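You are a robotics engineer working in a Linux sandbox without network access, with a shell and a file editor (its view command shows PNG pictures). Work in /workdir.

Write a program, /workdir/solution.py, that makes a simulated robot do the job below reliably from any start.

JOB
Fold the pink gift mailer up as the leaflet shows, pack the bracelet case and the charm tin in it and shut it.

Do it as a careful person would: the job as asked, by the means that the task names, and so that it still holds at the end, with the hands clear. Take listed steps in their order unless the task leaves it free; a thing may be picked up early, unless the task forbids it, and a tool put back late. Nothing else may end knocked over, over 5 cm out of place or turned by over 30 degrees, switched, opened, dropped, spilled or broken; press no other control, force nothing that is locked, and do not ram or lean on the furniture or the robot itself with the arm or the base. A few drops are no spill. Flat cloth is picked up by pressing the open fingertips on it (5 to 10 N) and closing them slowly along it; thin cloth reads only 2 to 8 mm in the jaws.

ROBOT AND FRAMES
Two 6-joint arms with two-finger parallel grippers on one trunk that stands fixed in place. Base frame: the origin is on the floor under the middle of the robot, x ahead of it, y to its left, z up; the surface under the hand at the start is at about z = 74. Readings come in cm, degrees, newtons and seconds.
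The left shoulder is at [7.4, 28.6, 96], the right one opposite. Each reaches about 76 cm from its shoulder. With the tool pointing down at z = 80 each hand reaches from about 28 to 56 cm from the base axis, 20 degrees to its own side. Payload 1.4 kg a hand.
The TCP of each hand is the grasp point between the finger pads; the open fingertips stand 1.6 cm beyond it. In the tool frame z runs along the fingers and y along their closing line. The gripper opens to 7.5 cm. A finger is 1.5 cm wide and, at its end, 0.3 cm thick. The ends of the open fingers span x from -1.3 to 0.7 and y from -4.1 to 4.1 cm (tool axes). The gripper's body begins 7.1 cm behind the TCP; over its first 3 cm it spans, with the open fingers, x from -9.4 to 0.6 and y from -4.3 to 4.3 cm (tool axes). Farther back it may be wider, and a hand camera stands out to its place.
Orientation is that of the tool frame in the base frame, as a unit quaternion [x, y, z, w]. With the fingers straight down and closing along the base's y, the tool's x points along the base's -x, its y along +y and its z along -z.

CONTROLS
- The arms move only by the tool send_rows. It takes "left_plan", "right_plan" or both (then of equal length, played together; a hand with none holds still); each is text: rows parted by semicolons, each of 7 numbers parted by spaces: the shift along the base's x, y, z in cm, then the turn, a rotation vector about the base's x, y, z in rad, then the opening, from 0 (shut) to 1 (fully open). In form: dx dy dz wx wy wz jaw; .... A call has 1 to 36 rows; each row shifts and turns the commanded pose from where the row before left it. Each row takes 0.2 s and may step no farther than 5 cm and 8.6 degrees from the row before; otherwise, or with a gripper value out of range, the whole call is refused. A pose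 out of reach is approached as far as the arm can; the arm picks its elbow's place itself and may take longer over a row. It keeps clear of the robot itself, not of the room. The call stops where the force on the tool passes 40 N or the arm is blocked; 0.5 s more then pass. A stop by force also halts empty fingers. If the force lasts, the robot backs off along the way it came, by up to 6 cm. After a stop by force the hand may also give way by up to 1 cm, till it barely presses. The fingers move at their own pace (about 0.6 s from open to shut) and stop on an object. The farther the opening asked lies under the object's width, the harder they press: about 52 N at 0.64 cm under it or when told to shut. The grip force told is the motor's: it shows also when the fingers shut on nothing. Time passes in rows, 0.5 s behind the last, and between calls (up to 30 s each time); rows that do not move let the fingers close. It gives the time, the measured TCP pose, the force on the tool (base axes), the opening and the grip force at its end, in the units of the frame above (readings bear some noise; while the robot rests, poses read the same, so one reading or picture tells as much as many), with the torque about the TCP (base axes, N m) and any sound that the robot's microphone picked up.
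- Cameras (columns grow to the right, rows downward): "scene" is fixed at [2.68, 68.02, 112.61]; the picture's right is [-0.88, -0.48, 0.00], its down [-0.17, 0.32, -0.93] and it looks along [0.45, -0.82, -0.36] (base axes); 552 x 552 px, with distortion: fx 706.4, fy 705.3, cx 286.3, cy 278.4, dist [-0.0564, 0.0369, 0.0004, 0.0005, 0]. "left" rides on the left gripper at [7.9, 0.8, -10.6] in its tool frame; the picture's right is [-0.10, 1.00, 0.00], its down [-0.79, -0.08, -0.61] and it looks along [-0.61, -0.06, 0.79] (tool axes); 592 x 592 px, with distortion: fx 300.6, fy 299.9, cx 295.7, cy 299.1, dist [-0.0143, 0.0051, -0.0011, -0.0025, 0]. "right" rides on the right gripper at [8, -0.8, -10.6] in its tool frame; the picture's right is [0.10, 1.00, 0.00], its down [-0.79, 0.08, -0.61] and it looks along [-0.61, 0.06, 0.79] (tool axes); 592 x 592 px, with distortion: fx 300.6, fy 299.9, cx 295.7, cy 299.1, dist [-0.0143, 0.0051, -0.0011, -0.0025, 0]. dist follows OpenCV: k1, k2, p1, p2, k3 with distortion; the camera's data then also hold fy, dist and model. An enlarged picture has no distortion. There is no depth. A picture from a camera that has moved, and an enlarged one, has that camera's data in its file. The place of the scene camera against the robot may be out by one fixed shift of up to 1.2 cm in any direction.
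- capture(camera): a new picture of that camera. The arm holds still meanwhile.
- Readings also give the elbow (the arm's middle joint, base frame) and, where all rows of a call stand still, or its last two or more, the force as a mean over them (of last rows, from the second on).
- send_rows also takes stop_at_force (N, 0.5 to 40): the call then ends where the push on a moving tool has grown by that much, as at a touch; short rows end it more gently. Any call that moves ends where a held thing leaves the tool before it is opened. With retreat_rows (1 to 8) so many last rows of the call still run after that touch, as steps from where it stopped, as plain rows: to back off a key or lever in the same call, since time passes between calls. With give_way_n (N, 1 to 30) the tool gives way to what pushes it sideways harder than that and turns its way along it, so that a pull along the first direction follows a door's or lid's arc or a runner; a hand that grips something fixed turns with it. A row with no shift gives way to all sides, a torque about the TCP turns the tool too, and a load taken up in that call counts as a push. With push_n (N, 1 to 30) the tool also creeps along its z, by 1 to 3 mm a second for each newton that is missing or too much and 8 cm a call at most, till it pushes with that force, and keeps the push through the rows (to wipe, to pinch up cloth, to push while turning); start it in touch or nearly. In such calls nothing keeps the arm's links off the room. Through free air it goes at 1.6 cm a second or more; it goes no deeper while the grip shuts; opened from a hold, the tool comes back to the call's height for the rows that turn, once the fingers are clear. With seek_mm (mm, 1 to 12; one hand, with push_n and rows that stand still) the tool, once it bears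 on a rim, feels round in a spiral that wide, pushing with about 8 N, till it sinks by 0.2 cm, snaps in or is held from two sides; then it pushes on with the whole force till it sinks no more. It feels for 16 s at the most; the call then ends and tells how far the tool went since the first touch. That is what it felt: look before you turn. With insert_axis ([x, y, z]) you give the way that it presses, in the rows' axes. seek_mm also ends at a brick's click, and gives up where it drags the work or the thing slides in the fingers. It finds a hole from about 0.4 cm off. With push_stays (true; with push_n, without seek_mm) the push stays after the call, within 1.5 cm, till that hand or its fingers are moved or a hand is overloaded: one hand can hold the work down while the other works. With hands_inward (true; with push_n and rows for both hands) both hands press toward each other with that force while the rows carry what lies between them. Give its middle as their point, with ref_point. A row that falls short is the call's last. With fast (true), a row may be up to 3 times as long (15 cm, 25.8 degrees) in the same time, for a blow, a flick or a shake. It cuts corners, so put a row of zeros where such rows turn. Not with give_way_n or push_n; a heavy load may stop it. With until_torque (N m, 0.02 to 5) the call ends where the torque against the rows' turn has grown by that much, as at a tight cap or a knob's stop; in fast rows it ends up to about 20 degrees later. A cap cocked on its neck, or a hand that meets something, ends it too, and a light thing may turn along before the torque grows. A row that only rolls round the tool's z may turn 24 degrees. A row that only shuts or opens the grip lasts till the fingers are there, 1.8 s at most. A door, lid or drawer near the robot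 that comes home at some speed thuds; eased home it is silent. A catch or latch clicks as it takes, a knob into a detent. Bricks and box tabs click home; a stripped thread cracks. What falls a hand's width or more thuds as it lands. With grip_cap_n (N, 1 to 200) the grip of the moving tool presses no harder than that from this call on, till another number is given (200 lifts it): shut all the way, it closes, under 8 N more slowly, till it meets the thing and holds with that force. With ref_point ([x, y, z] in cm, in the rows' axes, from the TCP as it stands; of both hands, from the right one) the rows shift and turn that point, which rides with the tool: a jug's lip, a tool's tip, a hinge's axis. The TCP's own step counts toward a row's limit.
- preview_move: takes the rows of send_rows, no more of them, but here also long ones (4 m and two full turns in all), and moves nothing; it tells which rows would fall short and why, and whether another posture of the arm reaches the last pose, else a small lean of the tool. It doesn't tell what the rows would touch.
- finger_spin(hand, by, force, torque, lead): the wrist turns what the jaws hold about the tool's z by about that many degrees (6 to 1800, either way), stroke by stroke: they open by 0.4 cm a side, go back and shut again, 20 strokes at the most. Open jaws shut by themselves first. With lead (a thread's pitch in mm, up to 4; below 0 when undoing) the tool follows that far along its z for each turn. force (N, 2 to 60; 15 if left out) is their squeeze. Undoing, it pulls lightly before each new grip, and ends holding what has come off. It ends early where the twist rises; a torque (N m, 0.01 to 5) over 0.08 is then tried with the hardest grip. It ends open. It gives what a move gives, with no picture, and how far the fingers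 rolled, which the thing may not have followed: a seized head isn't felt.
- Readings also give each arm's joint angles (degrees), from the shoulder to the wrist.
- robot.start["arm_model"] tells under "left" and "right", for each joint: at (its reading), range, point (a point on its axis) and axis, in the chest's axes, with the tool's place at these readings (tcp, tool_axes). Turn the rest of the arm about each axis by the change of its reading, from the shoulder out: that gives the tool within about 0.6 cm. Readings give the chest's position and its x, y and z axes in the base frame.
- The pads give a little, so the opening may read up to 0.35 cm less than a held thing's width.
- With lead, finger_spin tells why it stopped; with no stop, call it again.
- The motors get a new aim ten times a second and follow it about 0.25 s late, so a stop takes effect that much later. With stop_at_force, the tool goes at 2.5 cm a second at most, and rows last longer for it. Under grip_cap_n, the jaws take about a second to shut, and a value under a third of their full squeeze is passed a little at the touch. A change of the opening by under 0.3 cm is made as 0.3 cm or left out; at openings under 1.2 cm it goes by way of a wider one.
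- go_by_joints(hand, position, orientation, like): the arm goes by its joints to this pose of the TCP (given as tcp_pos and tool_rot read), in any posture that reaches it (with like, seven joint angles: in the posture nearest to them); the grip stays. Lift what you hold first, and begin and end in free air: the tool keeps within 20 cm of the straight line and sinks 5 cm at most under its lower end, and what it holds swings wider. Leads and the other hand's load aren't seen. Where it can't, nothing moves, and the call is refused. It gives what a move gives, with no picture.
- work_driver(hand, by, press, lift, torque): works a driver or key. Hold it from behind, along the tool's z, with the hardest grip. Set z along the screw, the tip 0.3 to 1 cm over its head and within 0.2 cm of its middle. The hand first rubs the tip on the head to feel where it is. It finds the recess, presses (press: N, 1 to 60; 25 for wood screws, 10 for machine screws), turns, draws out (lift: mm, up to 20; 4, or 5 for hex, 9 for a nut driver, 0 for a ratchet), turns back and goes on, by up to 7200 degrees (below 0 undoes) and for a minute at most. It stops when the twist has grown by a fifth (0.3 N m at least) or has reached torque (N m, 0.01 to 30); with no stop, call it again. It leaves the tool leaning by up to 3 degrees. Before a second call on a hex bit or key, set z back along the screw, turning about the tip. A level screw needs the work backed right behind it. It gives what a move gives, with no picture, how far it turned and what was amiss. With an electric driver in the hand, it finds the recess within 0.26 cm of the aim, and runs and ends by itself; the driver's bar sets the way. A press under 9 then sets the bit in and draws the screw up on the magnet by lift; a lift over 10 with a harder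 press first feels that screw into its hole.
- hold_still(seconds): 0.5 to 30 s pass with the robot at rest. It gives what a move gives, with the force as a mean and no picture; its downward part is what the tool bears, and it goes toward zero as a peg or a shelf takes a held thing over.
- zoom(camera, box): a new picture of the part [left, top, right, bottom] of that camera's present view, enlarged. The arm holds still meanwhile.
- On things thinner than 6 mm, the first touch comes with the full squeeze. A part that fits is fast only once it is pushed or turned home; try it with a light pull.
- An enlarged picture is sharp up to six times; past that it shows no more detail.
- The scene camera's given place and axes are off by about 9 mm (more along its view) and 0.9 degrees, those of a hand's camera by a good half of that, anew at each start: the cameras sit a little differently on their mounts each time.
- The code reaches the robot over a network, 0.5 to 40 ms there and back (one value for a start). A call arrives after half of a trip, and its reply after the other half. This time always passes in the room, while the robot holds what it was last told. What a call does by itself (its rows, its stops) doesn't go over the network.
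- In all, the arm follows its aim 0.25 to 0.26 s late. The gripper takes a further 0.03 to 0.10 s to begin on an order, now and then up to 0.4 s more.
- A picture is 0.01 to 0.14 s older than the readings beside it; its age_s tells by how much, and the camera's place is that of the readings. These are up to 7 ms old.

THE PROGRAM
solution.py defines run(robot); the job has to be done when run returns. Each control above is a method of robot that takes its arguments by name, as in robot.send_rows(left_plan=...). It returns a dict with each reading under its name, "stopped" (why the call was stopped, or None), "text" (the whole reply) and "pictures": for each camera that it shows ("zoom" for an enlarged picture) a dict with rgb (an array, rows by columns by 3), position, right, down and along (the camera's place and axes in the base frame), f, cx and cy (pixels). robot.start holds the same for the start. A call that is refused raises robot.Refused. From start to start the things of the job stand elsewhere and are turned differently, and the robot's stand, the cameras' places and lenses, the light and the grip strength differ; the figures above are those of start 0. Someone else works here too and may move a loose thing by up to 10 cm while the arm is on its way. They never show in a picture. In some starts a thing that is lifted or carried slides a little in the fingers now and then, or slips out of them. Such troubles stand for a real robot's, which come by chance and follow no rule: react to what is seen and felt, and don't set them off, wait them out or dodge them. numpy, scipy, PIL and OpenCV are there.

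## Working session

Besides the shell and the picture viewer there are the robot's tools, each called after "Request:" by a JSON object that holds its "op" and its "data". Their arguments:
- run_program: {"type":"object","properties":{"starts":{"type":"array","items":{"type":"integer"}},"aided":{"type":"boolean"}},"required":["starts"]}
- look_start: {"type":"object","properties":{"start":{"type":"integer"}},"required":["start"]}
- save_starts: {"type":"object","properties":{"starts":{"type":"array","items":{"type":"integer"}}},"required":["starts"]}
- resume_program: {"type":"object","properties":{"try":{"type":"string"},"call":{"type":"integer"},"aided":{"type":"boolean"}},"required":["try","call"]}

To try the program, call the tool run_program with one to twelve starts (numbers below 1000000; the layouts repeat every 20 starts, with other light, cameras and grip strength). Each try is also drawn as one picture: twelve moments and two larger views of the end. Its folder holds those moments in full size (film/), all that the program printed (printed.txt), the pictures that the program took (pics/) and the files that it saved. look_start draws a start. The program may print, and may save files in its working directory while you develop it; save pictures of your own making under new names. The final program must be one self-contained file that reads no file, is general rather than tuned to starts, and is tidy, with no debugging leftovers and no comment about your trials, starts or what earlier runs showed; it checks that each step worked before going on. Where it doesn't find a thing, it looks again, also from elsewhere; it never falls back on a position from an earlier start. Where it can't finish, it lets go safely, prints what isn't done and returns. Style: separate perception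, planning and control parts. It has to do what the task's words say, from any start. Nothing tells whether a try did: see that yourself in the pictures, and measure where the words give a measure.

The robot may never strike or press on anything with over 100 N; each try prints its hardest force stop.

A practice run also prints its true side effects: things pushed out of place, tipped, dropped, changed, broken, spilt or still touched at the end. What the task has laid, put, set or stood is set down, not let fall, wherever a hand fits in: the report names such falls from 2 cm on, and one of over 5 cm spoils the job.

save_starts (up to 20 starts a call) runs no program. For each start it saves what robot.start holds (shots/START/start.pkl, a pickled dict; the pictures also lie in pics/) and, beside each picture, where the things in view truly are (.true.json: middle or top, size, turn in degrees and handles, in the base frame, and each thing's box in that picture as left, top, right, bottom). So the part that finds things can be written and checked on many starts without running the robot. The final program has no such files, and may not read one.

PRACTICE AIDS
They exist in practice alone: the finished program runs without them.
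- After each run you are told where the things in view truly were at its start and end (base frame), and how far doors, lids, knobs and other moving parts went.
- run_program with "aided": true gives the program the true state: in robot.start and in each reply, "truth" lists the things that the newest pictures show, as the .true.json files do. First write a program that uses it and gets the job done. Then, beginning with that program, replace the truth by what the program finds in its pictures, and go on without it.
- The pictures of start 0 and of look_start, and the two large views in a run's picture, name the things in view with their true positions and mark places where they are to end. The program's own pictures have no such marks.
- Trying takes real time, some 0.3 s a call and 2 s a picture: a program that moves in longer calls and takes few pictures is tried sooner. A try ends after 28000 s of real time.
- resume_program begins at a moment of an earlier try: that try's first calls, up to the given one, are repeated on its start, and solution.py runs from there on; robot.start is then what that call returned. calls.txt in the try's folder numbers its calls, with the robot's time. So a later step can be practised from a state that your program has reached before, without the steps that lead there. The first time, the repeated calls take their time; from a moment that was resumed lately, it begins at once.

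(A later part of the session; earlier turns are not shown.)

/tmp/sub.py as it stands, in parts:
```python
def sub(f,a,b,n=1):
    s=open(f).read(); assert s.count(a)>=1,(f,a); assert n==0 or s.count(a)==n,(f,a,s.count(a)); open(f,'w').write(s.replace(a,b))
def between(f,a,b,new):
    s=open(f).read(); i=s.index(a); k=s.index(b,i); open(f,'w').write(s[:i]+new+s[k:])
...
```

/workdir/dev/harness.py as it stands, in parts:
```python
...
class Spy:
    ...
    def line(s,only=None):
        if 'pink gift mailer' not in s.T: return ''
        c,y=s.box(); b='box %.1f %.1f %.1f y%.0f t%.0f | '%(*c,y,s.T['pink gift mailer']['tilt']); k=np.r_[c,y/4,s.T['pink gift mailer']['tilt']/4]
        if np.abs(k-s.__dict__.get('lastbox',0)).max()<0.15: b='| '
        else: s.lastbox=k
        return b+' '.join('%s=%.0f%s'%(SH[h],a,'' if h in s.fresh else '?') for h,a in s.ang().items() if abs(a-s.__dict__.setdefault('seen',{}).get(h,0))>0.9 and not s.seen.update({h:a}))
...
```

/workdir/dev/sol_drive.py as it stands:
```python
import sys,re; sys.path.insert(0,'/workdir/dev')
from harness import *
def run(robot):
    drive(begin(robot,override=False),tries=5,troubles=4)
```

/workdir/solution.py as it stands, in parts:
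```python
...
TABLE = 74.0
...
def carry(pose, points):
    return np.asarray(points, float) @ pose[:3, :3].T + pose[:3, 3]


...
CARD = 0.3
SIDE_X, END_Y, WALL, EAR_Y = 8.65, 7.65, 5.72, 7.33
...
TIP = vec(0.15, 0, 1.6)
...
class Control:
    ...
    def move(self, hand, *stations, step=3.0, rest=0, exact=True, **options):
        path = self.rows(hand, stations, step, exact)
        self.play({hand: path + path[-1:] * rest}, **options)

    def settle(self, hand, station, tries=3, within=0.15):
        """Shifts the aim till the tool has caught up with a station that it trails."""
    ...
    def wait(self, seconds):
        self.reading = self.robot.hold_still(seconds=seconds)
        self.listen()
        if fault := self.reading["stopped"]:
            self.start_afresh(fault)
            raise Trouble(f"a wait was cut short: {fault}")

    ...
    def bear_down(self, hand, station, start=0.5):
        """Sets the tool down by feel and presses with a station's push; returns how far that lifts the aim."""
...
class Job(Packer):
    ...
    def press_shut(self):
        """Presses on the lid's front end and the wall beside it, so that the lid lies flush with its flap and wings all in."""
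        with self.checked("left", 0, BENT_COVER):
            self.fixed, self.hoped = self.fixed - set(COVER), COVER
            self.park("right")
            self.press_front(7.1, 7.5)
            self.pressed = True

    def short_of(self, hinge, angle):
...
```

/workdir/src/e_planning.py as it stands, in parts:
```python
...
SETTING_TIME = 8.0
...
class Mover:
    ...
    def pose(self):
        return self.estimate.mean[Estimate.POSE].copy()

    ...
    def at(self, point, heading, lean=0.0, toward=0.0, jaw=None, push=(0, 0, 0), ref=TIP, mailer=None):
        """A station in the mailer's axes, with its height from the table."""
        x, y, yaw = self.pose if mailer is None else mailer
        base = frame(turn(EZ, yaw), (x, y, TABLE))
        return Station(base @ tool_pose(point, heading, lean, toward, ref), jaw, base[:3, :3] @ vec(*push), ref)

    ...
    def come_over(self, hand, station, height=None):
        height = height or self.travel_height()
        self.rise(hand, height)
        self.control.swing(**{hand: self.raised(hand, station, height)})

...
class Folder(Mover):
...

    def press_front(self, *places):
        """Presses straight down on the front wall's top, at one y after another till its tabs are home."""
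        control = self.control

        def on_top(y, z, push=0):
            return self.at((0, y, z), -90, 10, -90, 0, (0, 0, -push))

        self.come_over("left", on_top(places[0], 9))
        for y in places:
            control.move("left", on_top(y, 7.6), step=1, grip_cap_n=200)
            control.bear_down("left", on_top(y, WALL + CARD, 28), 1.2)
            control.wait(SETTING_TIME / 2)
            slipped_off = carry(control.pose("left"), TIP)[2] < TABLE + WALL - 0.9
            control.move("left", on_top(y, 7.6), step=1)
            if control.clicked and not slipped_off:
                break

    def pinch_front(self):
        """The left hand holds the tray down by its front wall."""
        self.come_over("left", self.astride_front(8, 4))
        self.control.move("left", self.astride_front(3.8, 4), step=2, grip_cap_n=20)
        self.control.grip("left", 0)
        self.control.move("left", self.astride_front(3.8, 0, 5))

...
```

View /tmp/end.png

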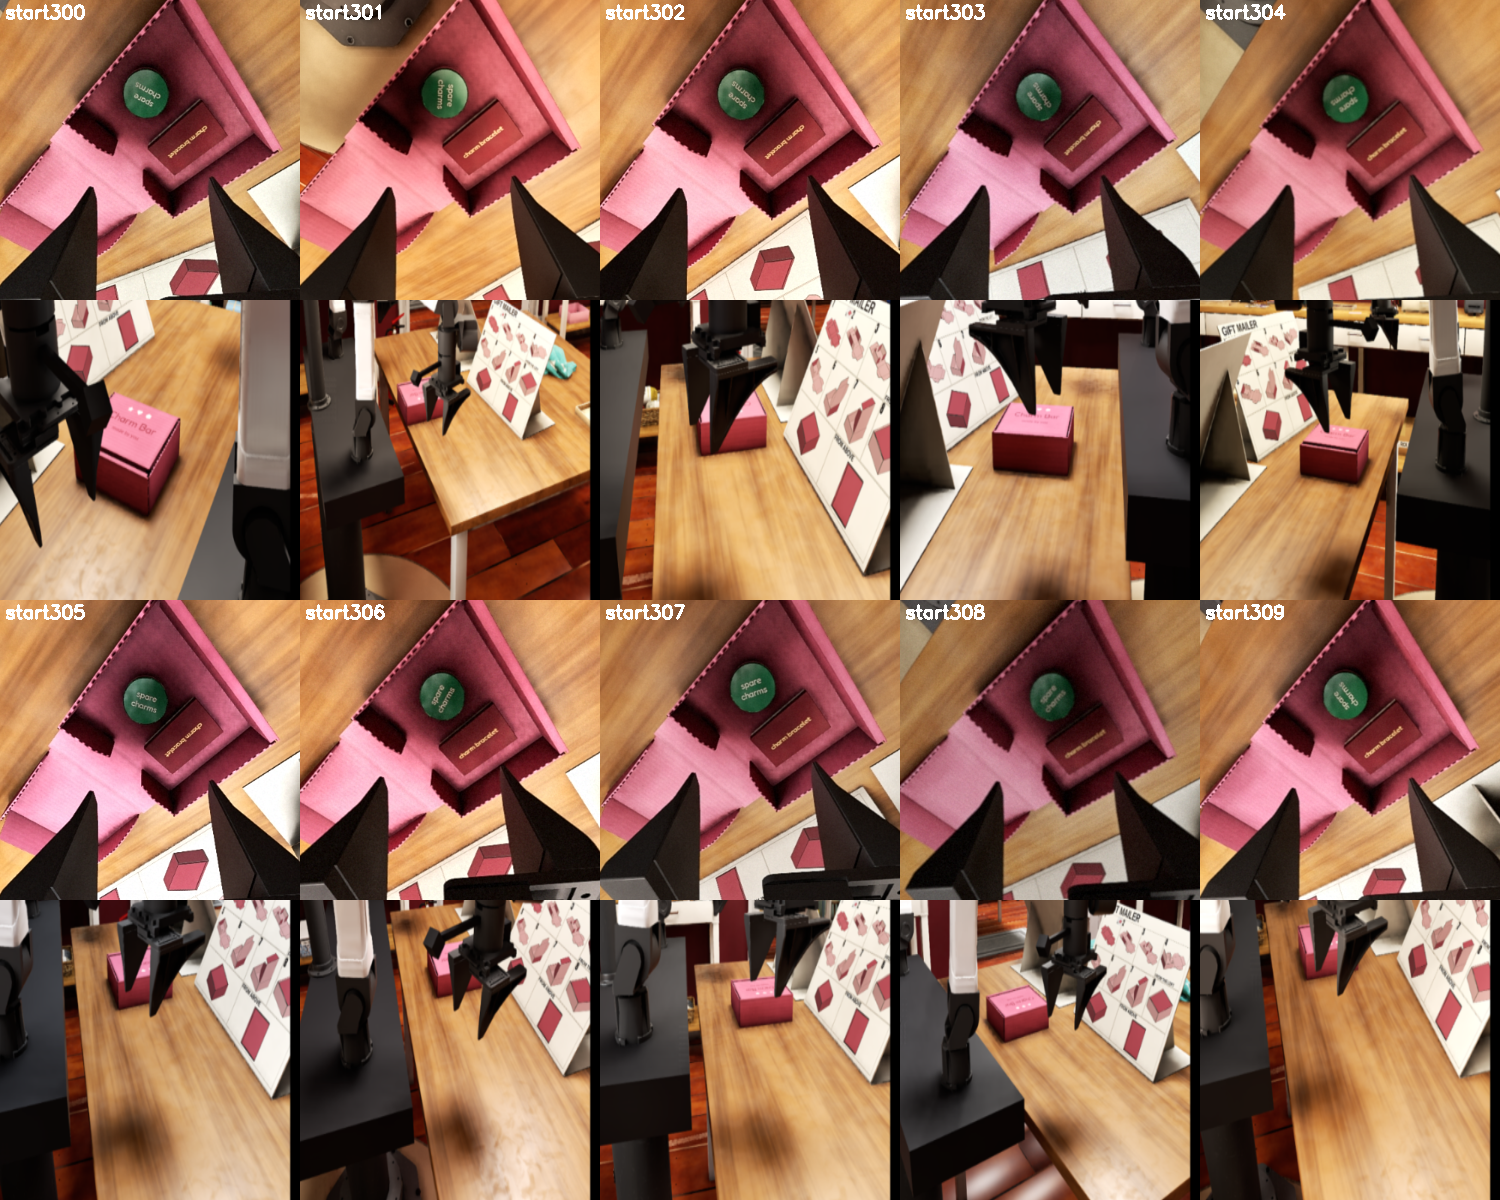

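```bash
cd /workdir; cat dev/harness.py | head -150; tail -32 runs/098_start215/log.txt | cut -c1-330
```

```text
import sys, glob, pickle, os, time, traceback
import numpy as np
np.set_printoptions(precision=2, suppress=True, linewidth=200)
for f in sorted(glob.glob('/workdir/src/*.py')): exec(compile(open(f).read(), f, 'exec'), globals())
TN={'left side':'far side','right side':'near side','left front ear':'far front ear','right front ear':'near front ear','left back ear':'far back ear','right back ear':'near back ear','front wall':'front','wall top':'roll','inner wall':'inner','back wall':'back','lid':'lid','lid flap':'flap','left lid wing':'far wing','right lid wing':'near wing'}
SH={'far side':'fS','near side':'nS','far front ear':'fFE','near front ear':'nFE','far back ear':'fBE','near back ear':'nBE','front':'F','roll':'R','inner':'I','back':'B','lid':'L','flap':'Fl','far wing':'fW','near wing':'nW'}
LOG=None
def log(*a):
    global LOG
    if LOG is None: LOG=open('log.txt','w')
    print(*a,file=LOG,flush=True)
class Spy:
    """Wraps the robot: counts calls, keeps the truth, logs sounds."""
    def __init__(s,r): s.r=r; s.start=r.start; s.Refused=r.Refused; s.n=0; s.T={}; s.fresh=set(); s.note(r.start); s.t=0
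    def note(s,o):
        s.fresh=set()
        for t in o.get('truth',[]):
            n=t['name'].replace('pink gift mailer ',''); n=TN.get(n,n); s.T[n]=t; s.fresh.add(n)
        s.t=o.get('t',getattr(s,'t',0))
    def __getattr__(s,k):
        f=getattr(s.r,k)
        def g(**kw):
            o=f(**kw); s.n+=1; s.note(o)
            if o.get('stopped'): log('  STOP',s.n,o['stopped'][:90],o['left_force'],o['right_force'])
            for l in o['text'].split('\n'):
                if any(w in l for w in ('sound','short','heard','click','reach','thud')): log('  TEXT',s.n,l[:260])
            return o
        return g
    def ang(s): return {h:s.T[h]['now'] for h in HINGES if h in s.T}
    def box(s):
        m=s.T['pink gift mailer']; return np.array(m['centre']),(m['yaw']%360)-180
    def line(s,only=None):
        if 'pink gift mailer' not in s.T: return ''
        c,y=s.box(); b='box %.1f %.1f %.1f y%.0f t%.0f | '%(*c,y,s.T['pink gift mailer']['tilt']); k=np.r_[c,y/4,s.T['pink gift mailer']['tilt']/4]
        if np.abs(k-s.__dict__.get('lastbox',0)).max()<0.15: b='| '
        else: s.lastbox=k
        return b+' '.join('%s=%.0f%s'%(SH[h],a,'' if h in s.fresh else '?') for h,a in s.ang().items() if abs(a-s.__dict__.setdefault('seen',{}).get(h,0))>0.9 and not s.seen.update({h:a}))
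REC=[]
def show(c,tag,*hands):
    out=''
    REC.append(dict(tag=tag,reading={k:v for k,v in c.reading.items() if k not in('pictures','truth','text')},aimed=dict(c.aimed))); pickle.dump((REC,c.arms),open('rec.pkl','wb'))
    for h in hands:
        B=invert(c.estimate.floor); st=c.station[h]; p=carry(B@c.pose(h),st.ref); a=carry(B,st.point); out+=' %s%s lag%s F%s'%(h[0],(p+(0,0,0.15)).round(1),(p-a).round(1),(B[:3,:3]@c.force(h)).round(0))+(' w%.2f g%.0f'%(c.opening(h),c.reading[h+'_grasp_force']) if c.opening(h)>0.1 else '')
    log('#%d %s'%(c.robot.n,tag),out,c.robot.line())
def checkpoint(obj,c,name):
    """Saves the program's state at the present call, for resume_program."""
    r=c.robot; c.robot=None
    try: pickle.dump(dict(obj=obj,n=r.n,T=r.T),open(f'ck_{name}.pkl','wb'))
    finally: c.robot=r
    log('CHECKPOINT',name,'call',r.n)
def restore(robot,path):
    d=pickle.load(open(path,'rb')); r=Spy(robot); r.n=d['n']; r.T={**d['T'],**r.T}; o=d['obj']; c=getattr(o,'control',o); c.robot=r
    if not hasattr(c,'station'): c.station={h:Station(c.estimate.correction(h,c.aimed[h])@c.sent[h],c.jaw[h]*7.5) for h in HANDS}
    return o,r
def tool(at,heading,lean=0,toward=0,ref=TIP):
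    R=turn(vec(-sin(toward),cos(toward),0),lean)@turn(EZ,heading)@FINGERS_DOWN
    return frame(R,np.asarray(at,float)-R@ref)
def M(c,at,heading,lean=0,toward=0,ref=TIP,jaw=None,push=(0,0,0)):
    """Station given in mailer axes, z from the table."""
    x,y,_,_,_,yaw=c.estimate.mean[c.estimate.POSE]
    return Station(frame(turn(EZ,yaw),(x,y,TABLE))@tool(at,heading,lean,toward,ref),jaw,turn(EZ,yaw)@np.array(push,float),ref)
def sync(c):
    cen,yaw=c.robot.box(); e=c.estimate; e.mean[54:56]=cen[:2]; e.mean[59]=yaw
def both(c,step=3.0,rest=0,**kw):
    opts={k:kw.pop(k) for k in list(kw) if k not in HANDS}
    paths={h:c.rows(h,ps,step) for h,ps in kw.items()}
    return c.play({h:p+p[-1:]*rest for h,p in paths.items()},**opts)
def job_from(robot,path):
    o,r=restore(robot,path)
    if isinstance(o,Control):
        j=Job.__new__(Job); j.control=o; j.estimate=o.estimate; o=j
    return o,o.control,r
def sync(c):
    r=c.robot; cen,yaw=r.box(); e=c.estimate; e.mean[54:56]=cen[:2]
    if abs(wrap(e.mean[59]-yaw))>0.7: e.mean[59]=yaw
    for h,a in r.ang().items(): e.mean[e.index(h)]=a

TRACK=[]
_play=Control.play
def _spy_play(self,paths,*a,**kw):
    last={h:self.aimed[h] for h in paths}
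    sl=self.__dict__.setdefault('dev_slack',{h:np.zeros(6) for h in HANDS})
    for h,p in paths.items():
        for st,q in p: sl[h]=np.clip(sl[h]+(q-last[h])/0.6,-1,1); last[h]=q
    _play(self,paths,**kw)
    who=traceback.extract_stack()[-3].name
    for h in paths: TRACK.append((h,who,self.aimed[h],sl[h].copy(),self.joints(h),self.arms[h].gravity(self.joints(h)),self.force(h)))
    pickle.dump(TRACK,open('track.pkl','wb'))
Control.play=_spy_play

def overlay(e,p,scale=1):
    im=cv2.resize(p.rgb[...,::-1],None,fx=scale,fy=scale,interpolation=cv2.INTER_CUBIC).copy(); o=Outline(p,e.camera(p),e.frames())
    for q,op in zip(o.pixels,o.open): cv2.circle(im,tuple(np.round(((q+0.5)*scale-0.5)*16).astype(int).tolist()),14,(0,255,0) if op else (255,255,0),-1,cv2.LINE_AA,4)
    return im
def sheet(ims,cols,out='/tmp/a.png',size=None):
    ims=[cv2.resize(i,size,interpolation=cv2.INTER_AREA) if size else i for i in ims]
    while len(ims)%cols: ims.append(np.zeros_like(ims[0]))
    cv2.imwrite(out,np.vstack([np.hstack(ims[i:i+cols]) for i in range(0,len(ims),cols)]))
def sync(c):
    r=c.robot; cen,yaw=r.box(); e=c.estimate; e.mean[48:50]=cen[:2]
    if abs(wrap(e.mean[50]-yaw))>0.7: e.mean[50]=yaw
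    for h,a in r.ang().items(): e.mean[e.index(h)]=a

# ---------------- generic dev hooks
CFG=dict(override=True,mock=False,n=0)
def where():
    fr=[f for f in traceback.extract_stack() if '/src/' in f.filename and 'control' not in f.filename and f.name!='<lambda>']
    return '%s:%d'%(fr[-1].name,fr[-1].lineno) if fr else ''
def _logged_play(self,paths,*a,**kw):
    try: _play(self,paths,*a,**kw)
    finally:
        if not CFG['mock']:
            out=''; B=invert(self.estimate.floor)
            for h in paths:
                st=self.station[h]; p=carry(B@self.pose(h),st.ref); a=carry(B,st.point)
                if 'lift_edge' in where(): out+=' r%.1f/%.1f'%tuple(np.degrees(np.arcsin(q[2,1])) for q in (st.pose,self.pose(h)))
                if 'press_tabs' in where() and h=='right': out+=' e%.1f/%.1f'%tuple(np.degrees(np.arcsin(q[2,:3]@unit(vec(-1.02,-0.35,-1)))) for q in (st.pose,self.pose(h)))
                out+=' %s%s lag%s F%s'%(h[0],(p+(0,0,0.15)).round(1),(p-a).round(1),(B[:3,:3]@self.force(h)).round(0))+(' w%.2f g%.0f'%(self.opening(h),self.reading[h+'_grasp_force']) if 0.1<self.opening(h)<7.4 else '')
            log('  #%d %s'%(self.robot.n,where()),re.sub(r'\[ +','[',re.sub(r' +',' ',out)),self.robot.line())
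Control.play=_logged_play
_track=Estimate.track; _fit_pose=Estimate.fit_pose; _note=Mover.note_things
def _dev_track(e,pictures,changed):
    r=CFG['job'].control.robot
    if CFG['mock']:
        for h in changed:
            a=e.angles[h]
            if a==90 and h in ('back','lid') or changed[h][0]>30 and a>60: continue
            e.expect(h,{'inner':9,'back':8,'lid':3}.get(h, a if a>60 and 'ear' not in h else 92 if 'ear' in h else 13 if changed[h][1]<50 else 80 if 'side' in h else 93 if 'wing' in h else 65),1)
        return True
    pre=(e.mean.copy(),e.cov.copy()); ok=_track(e,pictures,changed); CFG['n']+=1
    for p in pictures: p.__dict__.pop('contrast',None)
    pickle.dump(dict(pre=pre,arms=e.arms,pictures=pictures,changed=changed,T=dict(r.T),fresh=set(r.fresh),where=where(),post=e.mean.copy()),open('look_%03d.pkl'%r.n,'wb'))
    s='LOOK #%d %s %s'%(r.n,pictures[0].hand,'ok' if ok else 'FAILED')
    if 'pink gift mailer' in r.T:
        cen,yaw=r.box(); s+=' pose%s err%s'%(e.mean[e.POSE].round(1),(e.mean[e.POSE]-np.r_[cen[:2],yaw]).round(1))
        for h,a in r.ang().items():
            d=e.angles[h]-a
            if h in changed or abs(d)>2.5: s+=' %s=%.0f(%+.1f%s)'%(SH[h],a,d,'' if h in r.fresh else '?')
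            if CFG['override'] and abs(d)>4 and h in r.fresh: e.expect(h,a,1); s+='!!'
    else: s+=' pose%s '%e.mean[e.POSE].round(1)+' '.join('%s=%.0f'%(SH[h],e.angles[h]) for h in changed)
    log(s); return ok
Estimate.track=_dev_track
_shows=Estimate.shows
def _dev_shows(e,pictures,angles):
    if CFG['mock']: return True
    r=CFG['job'].control.robot; pre=(e.mean.copy(),e.cov.copy()); ok=_shows(e,pictures,angles)
    for p in pictures: p.__dict__.pop('contrast',None)
    pickle.dump(dict(pre=pre,arms=e.arms,pictures=pictures,changed={},angles=angles,T=dict(r.T),fresh=set(r.fresh),where=where(),post=e.mean.copy()),open('shut_%03d.pkl'%r.n,'wb'))
    log('LOOK #%d SHOWS %s'%(r.n,ok),' '.join('%s=%.0f'%(SH[h],a) for h,a in r.ang().items() if h in angles)); return ok
Estimate.shows=_dev_shows
  #884 tuck_flap:610  l[0.4 5.8 7.5] lag[0.4 -0. 0.3] F[-5. -1. 2.] r[0.3 -1.5 7.2] lag[0.3 -0.8 -0.1] F[-6. -5. 3.] box 38.4 5.9 74.1 y0 t0 | B=87 L=83 Fl=94
  #885 tuck_flap:612  l[0.6 11.2 9. ] lag[0.6 -0.1 0.5] F[-5. -2. 2.] | 
  #886 tuck_flap:613  r[0.5 -1.4 6.3] lag[0.5 -0.9 -0.5] F[-7. -5. 3.] | L=89 Fl=90
  #888 tuck_flap:615  r[0.3 -1.6 7.1] lag[0.3 -0.9 -0.2] F[7. 3. -2.] | L=90
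  #889 tuck_flap:616  r[0.7 -5.9 15. ] lag[0.7 -0.2 -0.3] F[1. 0. -3.] | 
  #890 park:130  r[-8.6 -44.1 18.2] lag[0.6 -0. 0.2] F[4. -0. 0.] | 
  #891 picture_from:198  l[0.1 -0.5 3.1] lag[0.1 -0.5 0.1] F[0. -1. -2.] | 
  #893 picture_from:198  l[0.9 -0.1 3.4] lag[-0.1 -0.1 0.4] F[-5. 2. -0.] | 
LOOK #894 SHOWS True B=88 L=90 Fl=89 fW=94 nW=95
STEP #894 press the lid home  t=1579 [38.7  5.6  0.2]
  #895 come_over:122  l[0.1 7.1 9.3] lag[0.1 0. 0.3] F[1. -0. 1.] w2.40 g0 | 
  #896 press_front:482  l[0.1 7.2 7.9] lag[0.1 0.1 0.3] F[-1. 2. 2.] | 
  #897 press_front:483  l[0.2 7.1 7.6] lag[0.2 0. 0.3] F[0. 1. 2.] | 
  #898 press_front:483  l[0.2 7.1 7.3] lag[0.2 -0. 0.4] F[-0. 0. 2.] | 
  #899 press_front:483  l[0.1 7.1 6.9] lag[0.1 0. 0.3] F[-1. 0. 2.] | 
  #900 press_front:483  l[0.2 7.1 6.6] lag[0.2 0. 0.3] F[-1. 1. 3.] | 
  #901 press_front:483  l[0.2 7.2 6.4] lag[0.2 0.1 0.4] F[-1. 1. 2.] | 
  #902 press_front:483  l[0.2 7.1 6.1] lag[0.2 0. 0.4] F[-0. 1. 2.] | 
  #903 press_front:483  l[0.2 7.2 6. ] lag[0.2 0.1 0.6] F[-0. -1. 4.] | Fl=89
  #904 press_front:483  l[0.3 7.3 5.9] lag[0.3 0.2 0.8] F[-2. 1. 8.] | 
  #905 press_front:483  l[0.3 7.4 5.8] lag[0.3 0.3 1. ] F[-1. -2. 13.] box 38.4 5.9 74.3 y0 t1 | 
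  #906 press_front:483  l[0.2 7.1 5.7] lag[0.2 0. -0.4] F[-2. 1. 21.] box 38.4 5.9 74.1 y0 t0 | R=86 Fl=88
  #907 press_front:483  l[0.2 7.1 5.6] lag[0.2 -0. -0.2] F[-1. 1. 24.] | R=89 I=92
  #908 press_front:483  l[0.2 7.1 5.5] lag[0.2 0. -0.1] F[-1. 2. 26.] | R=90 I=91
  #910 press_front:486  l[0.2 6.9 7.5] lag[0.2 -0.2 -0.1] F[1. -0. -3.] box 38.5 5.6 74.1 y0 t0 | 
  #911 rise:117  l[0.2 7. 8.8] lag[0.2 -0.1 -0.1] F[0. -0. -2.] | 
  #912 picture_from:198  l[0.8 0.6 2.9] lag[0.8 0.6 -0.1] F[0. -1. -2.] | 
  #914 picture_from:198  l[1. -0.1 3.4] lag[0. -0.1 0.4] F[-7. 4. -2.] | 
LOOK #915 SHOWS True B=88 L=91 Fl=88 fW=94 nW=94
DONE #915 t=1606
LEFT None
  #916 park:130  l[-8.9 33. 18.2] lag[0.5 -0.1 0.2] F[1. -1. -0.] | 
```

```bash
cd /workdir; for d in runs/098_*; do echo == $d; sed -n '/STEP.*press the lid/,$p' $d/log.txt | grep -E "STEP|press_front:483|SHOWS" | awk 'NR==1||NR>4' | sed -E 's/press_front:483//; s/lag\[[^]]*\]//; s/ +/ /g' | tail -n 7 | cut -c1-150; grep -B2 "STEP.*press the lid" $d/log.txt | grep SHOWS; grep "STEP.*press the lid" $d/log.txt; grep -o "box [0-9. ]*y[-0-9]*" $d/log.txt | tail -1; done
```

```text
== runs/098_start215
 #903 l[0.2 7.2 6. ] F[-0. -1. 4.] | Fl=89
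 #904 l[0.3 7.3 5.9] F[-2. 1. 8.] | 
 #905 l[0.3 7.4 5.8] F[-1. -2. 13.] box 38.4 5.9 74.3 y0 t1 | 
 #906 l[0.2 7.1 5.7] F[-2. 1. 21.] box 38.4 5.9 74.1 y0 t0 | R=86 Fl=88
 #907 l[0.2 7.1 5.6] F[-1. 1. 24.] | R=89 I=92
 #908 l[0.2 7.1 5.5] F[-1. 2. 26.] | R=90 I=91
LOOK #915 SHOWS True B=88 L=91 Fl=88 fW=94 nW=94
LOOK #894 SHOWS True B=88 L=90 Fl=89 fW=94 nW=95
STEP #894 press the lid home  t=1579 [38.7  5.6  0.2]
box 38.5 5.6 74.1 y0
== runs/098_start216
 #876 l[0. 7.1 6. ] F[0. 0. 2.] | 
 #877 l[0. 7.2 5.9] F[-1. -0. 5.] | 
 #878 l[0.1 7.2 5.8] F[-1. -1. 9.] | 
 #879 l[0.1 7.6 5.8] F[-0. -2. 13.] box 39.9 5.6 74.7 y-2 t4 | 
 #880 l[0. 7.1 5.5] F[-2. 2. 21.] box 39.9 5.6 74.1 y-2 t0 | R=91 I=90 Fl=87
 #881 l[-0.1 7.1 5.5] F[-0. -0. 26.] | 
LOOK #888 SHOWS True B=88 L=93 Fl=87 fW=94 nW=94
LOOK #868 SHOWS True B=89 L=91 Fl=89 fW=94 nW=94
STEP #868 press the lid home  t=1536 [39.8  5.4 -1.9]
box 39.9 5.6 74.1 y-2
== runs/098_start217
 #1050 l[-0.2 7.4 6.3] F[-0. 1. 3.] | 
 #1051 l[-0.2 7.4 6. ] F[-5. 3. 6.] | 
 #1052 l[-0.1 7.5 6. ] F[-5. 2. 7.] | 
 #1053 l[-0.1 7.6 5.9] F[-3. -0. 11.] box 39.3 7.2 74.3 y0 t1 | 
 #1054 l[-0.2 7.3 5.6] F[-2. 1. 24.] box 39.3 7.2 74.1 y0 t0 | R=88 I=92 Fl=88
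 #1055 l[-0.2 7.3 5.6] F[-1. 1. 26.] | 
LOOK #1062 SHOWS True B=88 L=90 Fl=88 fW=96 nW=94
LOOK #1043 SHOWS True B=88 L=90 Fl=89 fW=96 nW=94
STEP #1043 press the lid home  t=1768 [38.7  7.4  0.2]
box 39.3 7.2 74.1 y0
== runs/098_start218
 #784 l[0. 7.4 6. ] F[-1. 0. 5.] | 
 #785 l[0.1 7.5 6. ] F[-1. -1. 9.] | 
 #786 l[0. 7.8 5.9] F[2. -1. 12.] box 41.6 6.4 74.6 y0 t4 | 
 #787 l[-0.1 7.4 5.6] F[-1. -0. 24.] box 41.6 6.4 74.1 y0 t0 | R=90 I=91 L=90 Fl=89
 #788 l[-0.1 7.4 5.6] F[-0. -0. 24.] | 
 #789 l[-0.2 7.4 5.6] F[-0. 0. 26.] | B=88 L=91 Fl=87
LOOK #796 SHOWS True B=88 L=91 Fl=88 fW=95 nW=94
LOOK #775 SHOWS True B=90 L=89 Fl=91 fW=95 nW=94
STEP #775 press the lid home  t=1411 [42.5  6.6 -0.6]
box 41.6 6.4 74.1 y0
== runs/098_start219
STEP #812 press the lid home t=1488 [40.8 5.4 0.8]
 #818 l[-0.3 7. 6.4] F[-0. 1. 3.] | 
 #819 l[-0.3 7. 6.2] F[-0. 0. 3.] | 
 #820 l[-0.2 7.1 6. ] F[-0. -0. 6.] | L=92
 #821 l[-0.2 7.2 6. ] F[-0. -2. 10.] box 40.4 5.6 74.2 y1 t1 | 
 #822 l[-0.3 7. 5.6] F[-1. -0. 28.] box 40.4 5.6 74.1 y1 t0 | R=92 I=89 Fl=86
LOOK #829 SHOWS True B=88 L=93 Fl=86 fW=94 nW=95
LOOK #812 SHOWS True B=88 L=91 Fl=89 fW=94 nW=95
STEP #812 press the lid home  t=1488 [40.8  5.4  0.8]
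box 40.4 5.6 74.1 y1
== runs/098_start220
 #922 l[-0.1 7.1 6.3] F[-1. 0. 2.] | 
 #923 l[-0.1 7. 6.1] F[-3. 1. 2.] | 
 #924 l[0. 7.1 5.9] F[-1. -1. 6.] | 
 #925 l[0. 7.2 5.9] F[-1. -2. 9.] | 
 #926 l[0. 7. 5.6] F[2. -2. 22.] | R=91 I=90 Fl=86
 #927 l[-0.1 7.1 5.5] F[-0. -3. 26.] | 
LOOK #934 SHOWS True B=88 L=92 Fl=88 fW=96 nW=94
LOOK #915 SHOWS True B=88 L=91 Fl=88 fW=96 nW=94
STEP #915 press the lid home  t=1569 [39.9  6.2 -0.1]
box 39.5 6.1 74.1 y0
== runs/098_start223
STEP #1060 press the lid home t=1804 [39.4 5.5 0.8]
 #1066 l[-0.6 7.5 6.3] F[-0. -0. 2.] | 
 #1067 l[-0.6 7.5 6. ] F[-0. -1. 5.] | 
 #1068 l[-0.5 7.6 5.9] F[1. -3. 8.] | 
 #1069 l[-0.5 7.7 5.9] F[0. -1. 10.] box 38.9 5.3 74.3 y1 t1 | 
 #1070 l[-0.8 7.7 5.4] F[-2. -1. 30.] box 38.9 5.3 74.2 y1 t0 | R=93 I=87 Fl=87
LOOK #1077 SHOWS True B=88 L=91 Fl=87 fW=93 nW=95
LOOK #1060 SHOWS True B=88 L=91 Fl=89 fW=93 nW=95
STEP #1060 press the lid home  t=1804 [39.4  5.5  0.8]
box 38.9 5.3 74.2 y1
== runs/098_start224
 #889 l[0.1 7.2 6. ] F[-2. 1. 6.] | 
 #890 l[0.2 7.4 5.9] F[-2. -0. 10.] | 
 #891 l[0.2 7.2 5.6] F[-3. 1. 22.] | R=83 I=97 Fl=89
 #892 l[0.1 7.2 5.5] F[1. -2. 25.] | R=90 I=90
 #893 l[0.1 7.2 5.5] F[-3. 1. 25.] | 
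 #894 l[0.1 7.2 5.5] F[0. -2. 26.] | B=88 L=91 Fl=88
LOOK #901 SHOWS True B=88 L=92 Fl=87 fW=94 nW=94
LOOK #880 SHOWS True B=90 L=87 Fl=92 fW=94 nW=94
STEP #880 press the lid home  t=1538 [39.8  6.4  0.1]
box 40.4 6.1 74.1 y0
```

```bash
cd /workdir; python3 - <<'E'
import sys; sys.path.insert(0,'dev')
from sub import *
between(E,'    def press_front(self, *places):','    def pinch_front(self):','''    def from_above(self, y, z, push=0):
        """The shut left fingers over the tray's middle line."""
        return self.at((0, y, z), -90, 10, -90, 0, (0, 0, -push))

    def press_front(self, *places):
        """Presses straight down on the front wall's top, at one y after another till its tabs are home."""
        control = self.control
        self.come_over("left", self.from_above(places[0], 9))
        for y in places:
            control.move("left", self.from_above(y, 7.6), step=1, grip_cap_n=200)
            control.bear_down("left", self.from_above(y, WALL + CARD, 28), 1.2)
            control.wait(SETTING_TIME / 2)
            slipped_off = carry(control.pose("left"), TIP)[2] < TABLE + WALL - 0.9
            control.move("left", self.from_above(y, 7.6), step=1)
            if control.clicked and not slipped_off:
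                break

    def level_lid(self):
        """Presses the lid's front end down till it is level with the walls."""
        above, level = self.from_above(5.4, 7.6), self.from_above(5.4, WALL + CARD - 0.1)
        self.control.move("left", above, level, step=0.6)
        self.control.settle("left", level)
        self.control.move("left", above, step=1)

''')
sub(J,'''        """Presses on the lid's front end and the wall beside it, so that the lid lies flush with its flap and wings all in."""''','''        """Seats the front wall once more and makes the lid lie flush, with its flap and wings all in."""''')
sub(J,'''            self.press_front(7.1, 7.5)
''','''            self.press_front(7.1, 7.5)
            self.level_lid()
''')
E
grep -n "def between" -A8 dev/sub.py; grep -n "def from_above" -A32 src/e_planning.py; cp dev/sol_drive.py solution.py
```

```text
3:def between(f,a,b,new):
4-    s=open(f).read(); i=s.index(a); k=s.index(b,i); open(f,'w').write(s[:i]+new+s[k:])
5-A,G,P,C,E,K,J=['/workdir/src/'+n for n in ('a_head.py','b_geometry.py','c_perception.py','d_control.py','e_planning.py','f_packing.py','g_job.py')]
473:    def from_above(self, y, z, push=0):
474-        """The shut left fingers over the tray's middle line."""
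475-        return self.at((0, y, z), -90, 10, -90, 0, (0, 0, -push))
476-
477-    def press_front(self, *places):
478-        """Presses straight down on the front wall's top, at one y after another till its tabs are home."""
479-        control = self.control
480-        self.come_over("left", self.from_above(places[0], 9))
481-        for y in places:
482-            control.move("left", self.from_above(y, 7.6), step=1, grip_cap_n=200)
483-            control.bear_down("left", self.from_above(y, WALL + CARD, 28), 1.2)
484-            control.wait(SETTING_TIME / 2)
485-            slipped_off = carry(control.pose("left"), TIP)[2] < TABLE + WALL - 0.9
486-            control.move("left", self.from_above(y, 7.6), step=1)
487-            if control.clicked and not slipped_off:
488-                break
489-
490-    def level_lid(self):
491-        """Presses the lid's front end down till it is level with the walls."""
492-        above, level = self.from_above(5.4, 7.6), self.from_above(5.4, WALL + CARD - 0.1)
493-        self.control.move("left", above, level, step=0.6)
494-        self.control.settle("left", level)
495-        self.control.move("left", above, step=1)
496-
497-    def pinch_front(self):
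498-        """The left hand holds the tray down by its front wall."""
499-        self.come_over("left", self.astride_front(8, 4))
500-        self.control.move("left", self.astride_front(3.8, 4), step=2, grip_cap_n=20)
501-        self.control.grip("left", 0)
502-        self.control.move("left", self.astride_front(3.8, 0, 5))
503-
504-    def lid_point(self, panel, y, back, lid, flap=0.0, out=0.0):
505-        """A point on the middle line of a panel behind the floor, so far off its outer face (mailer axes)."""
```

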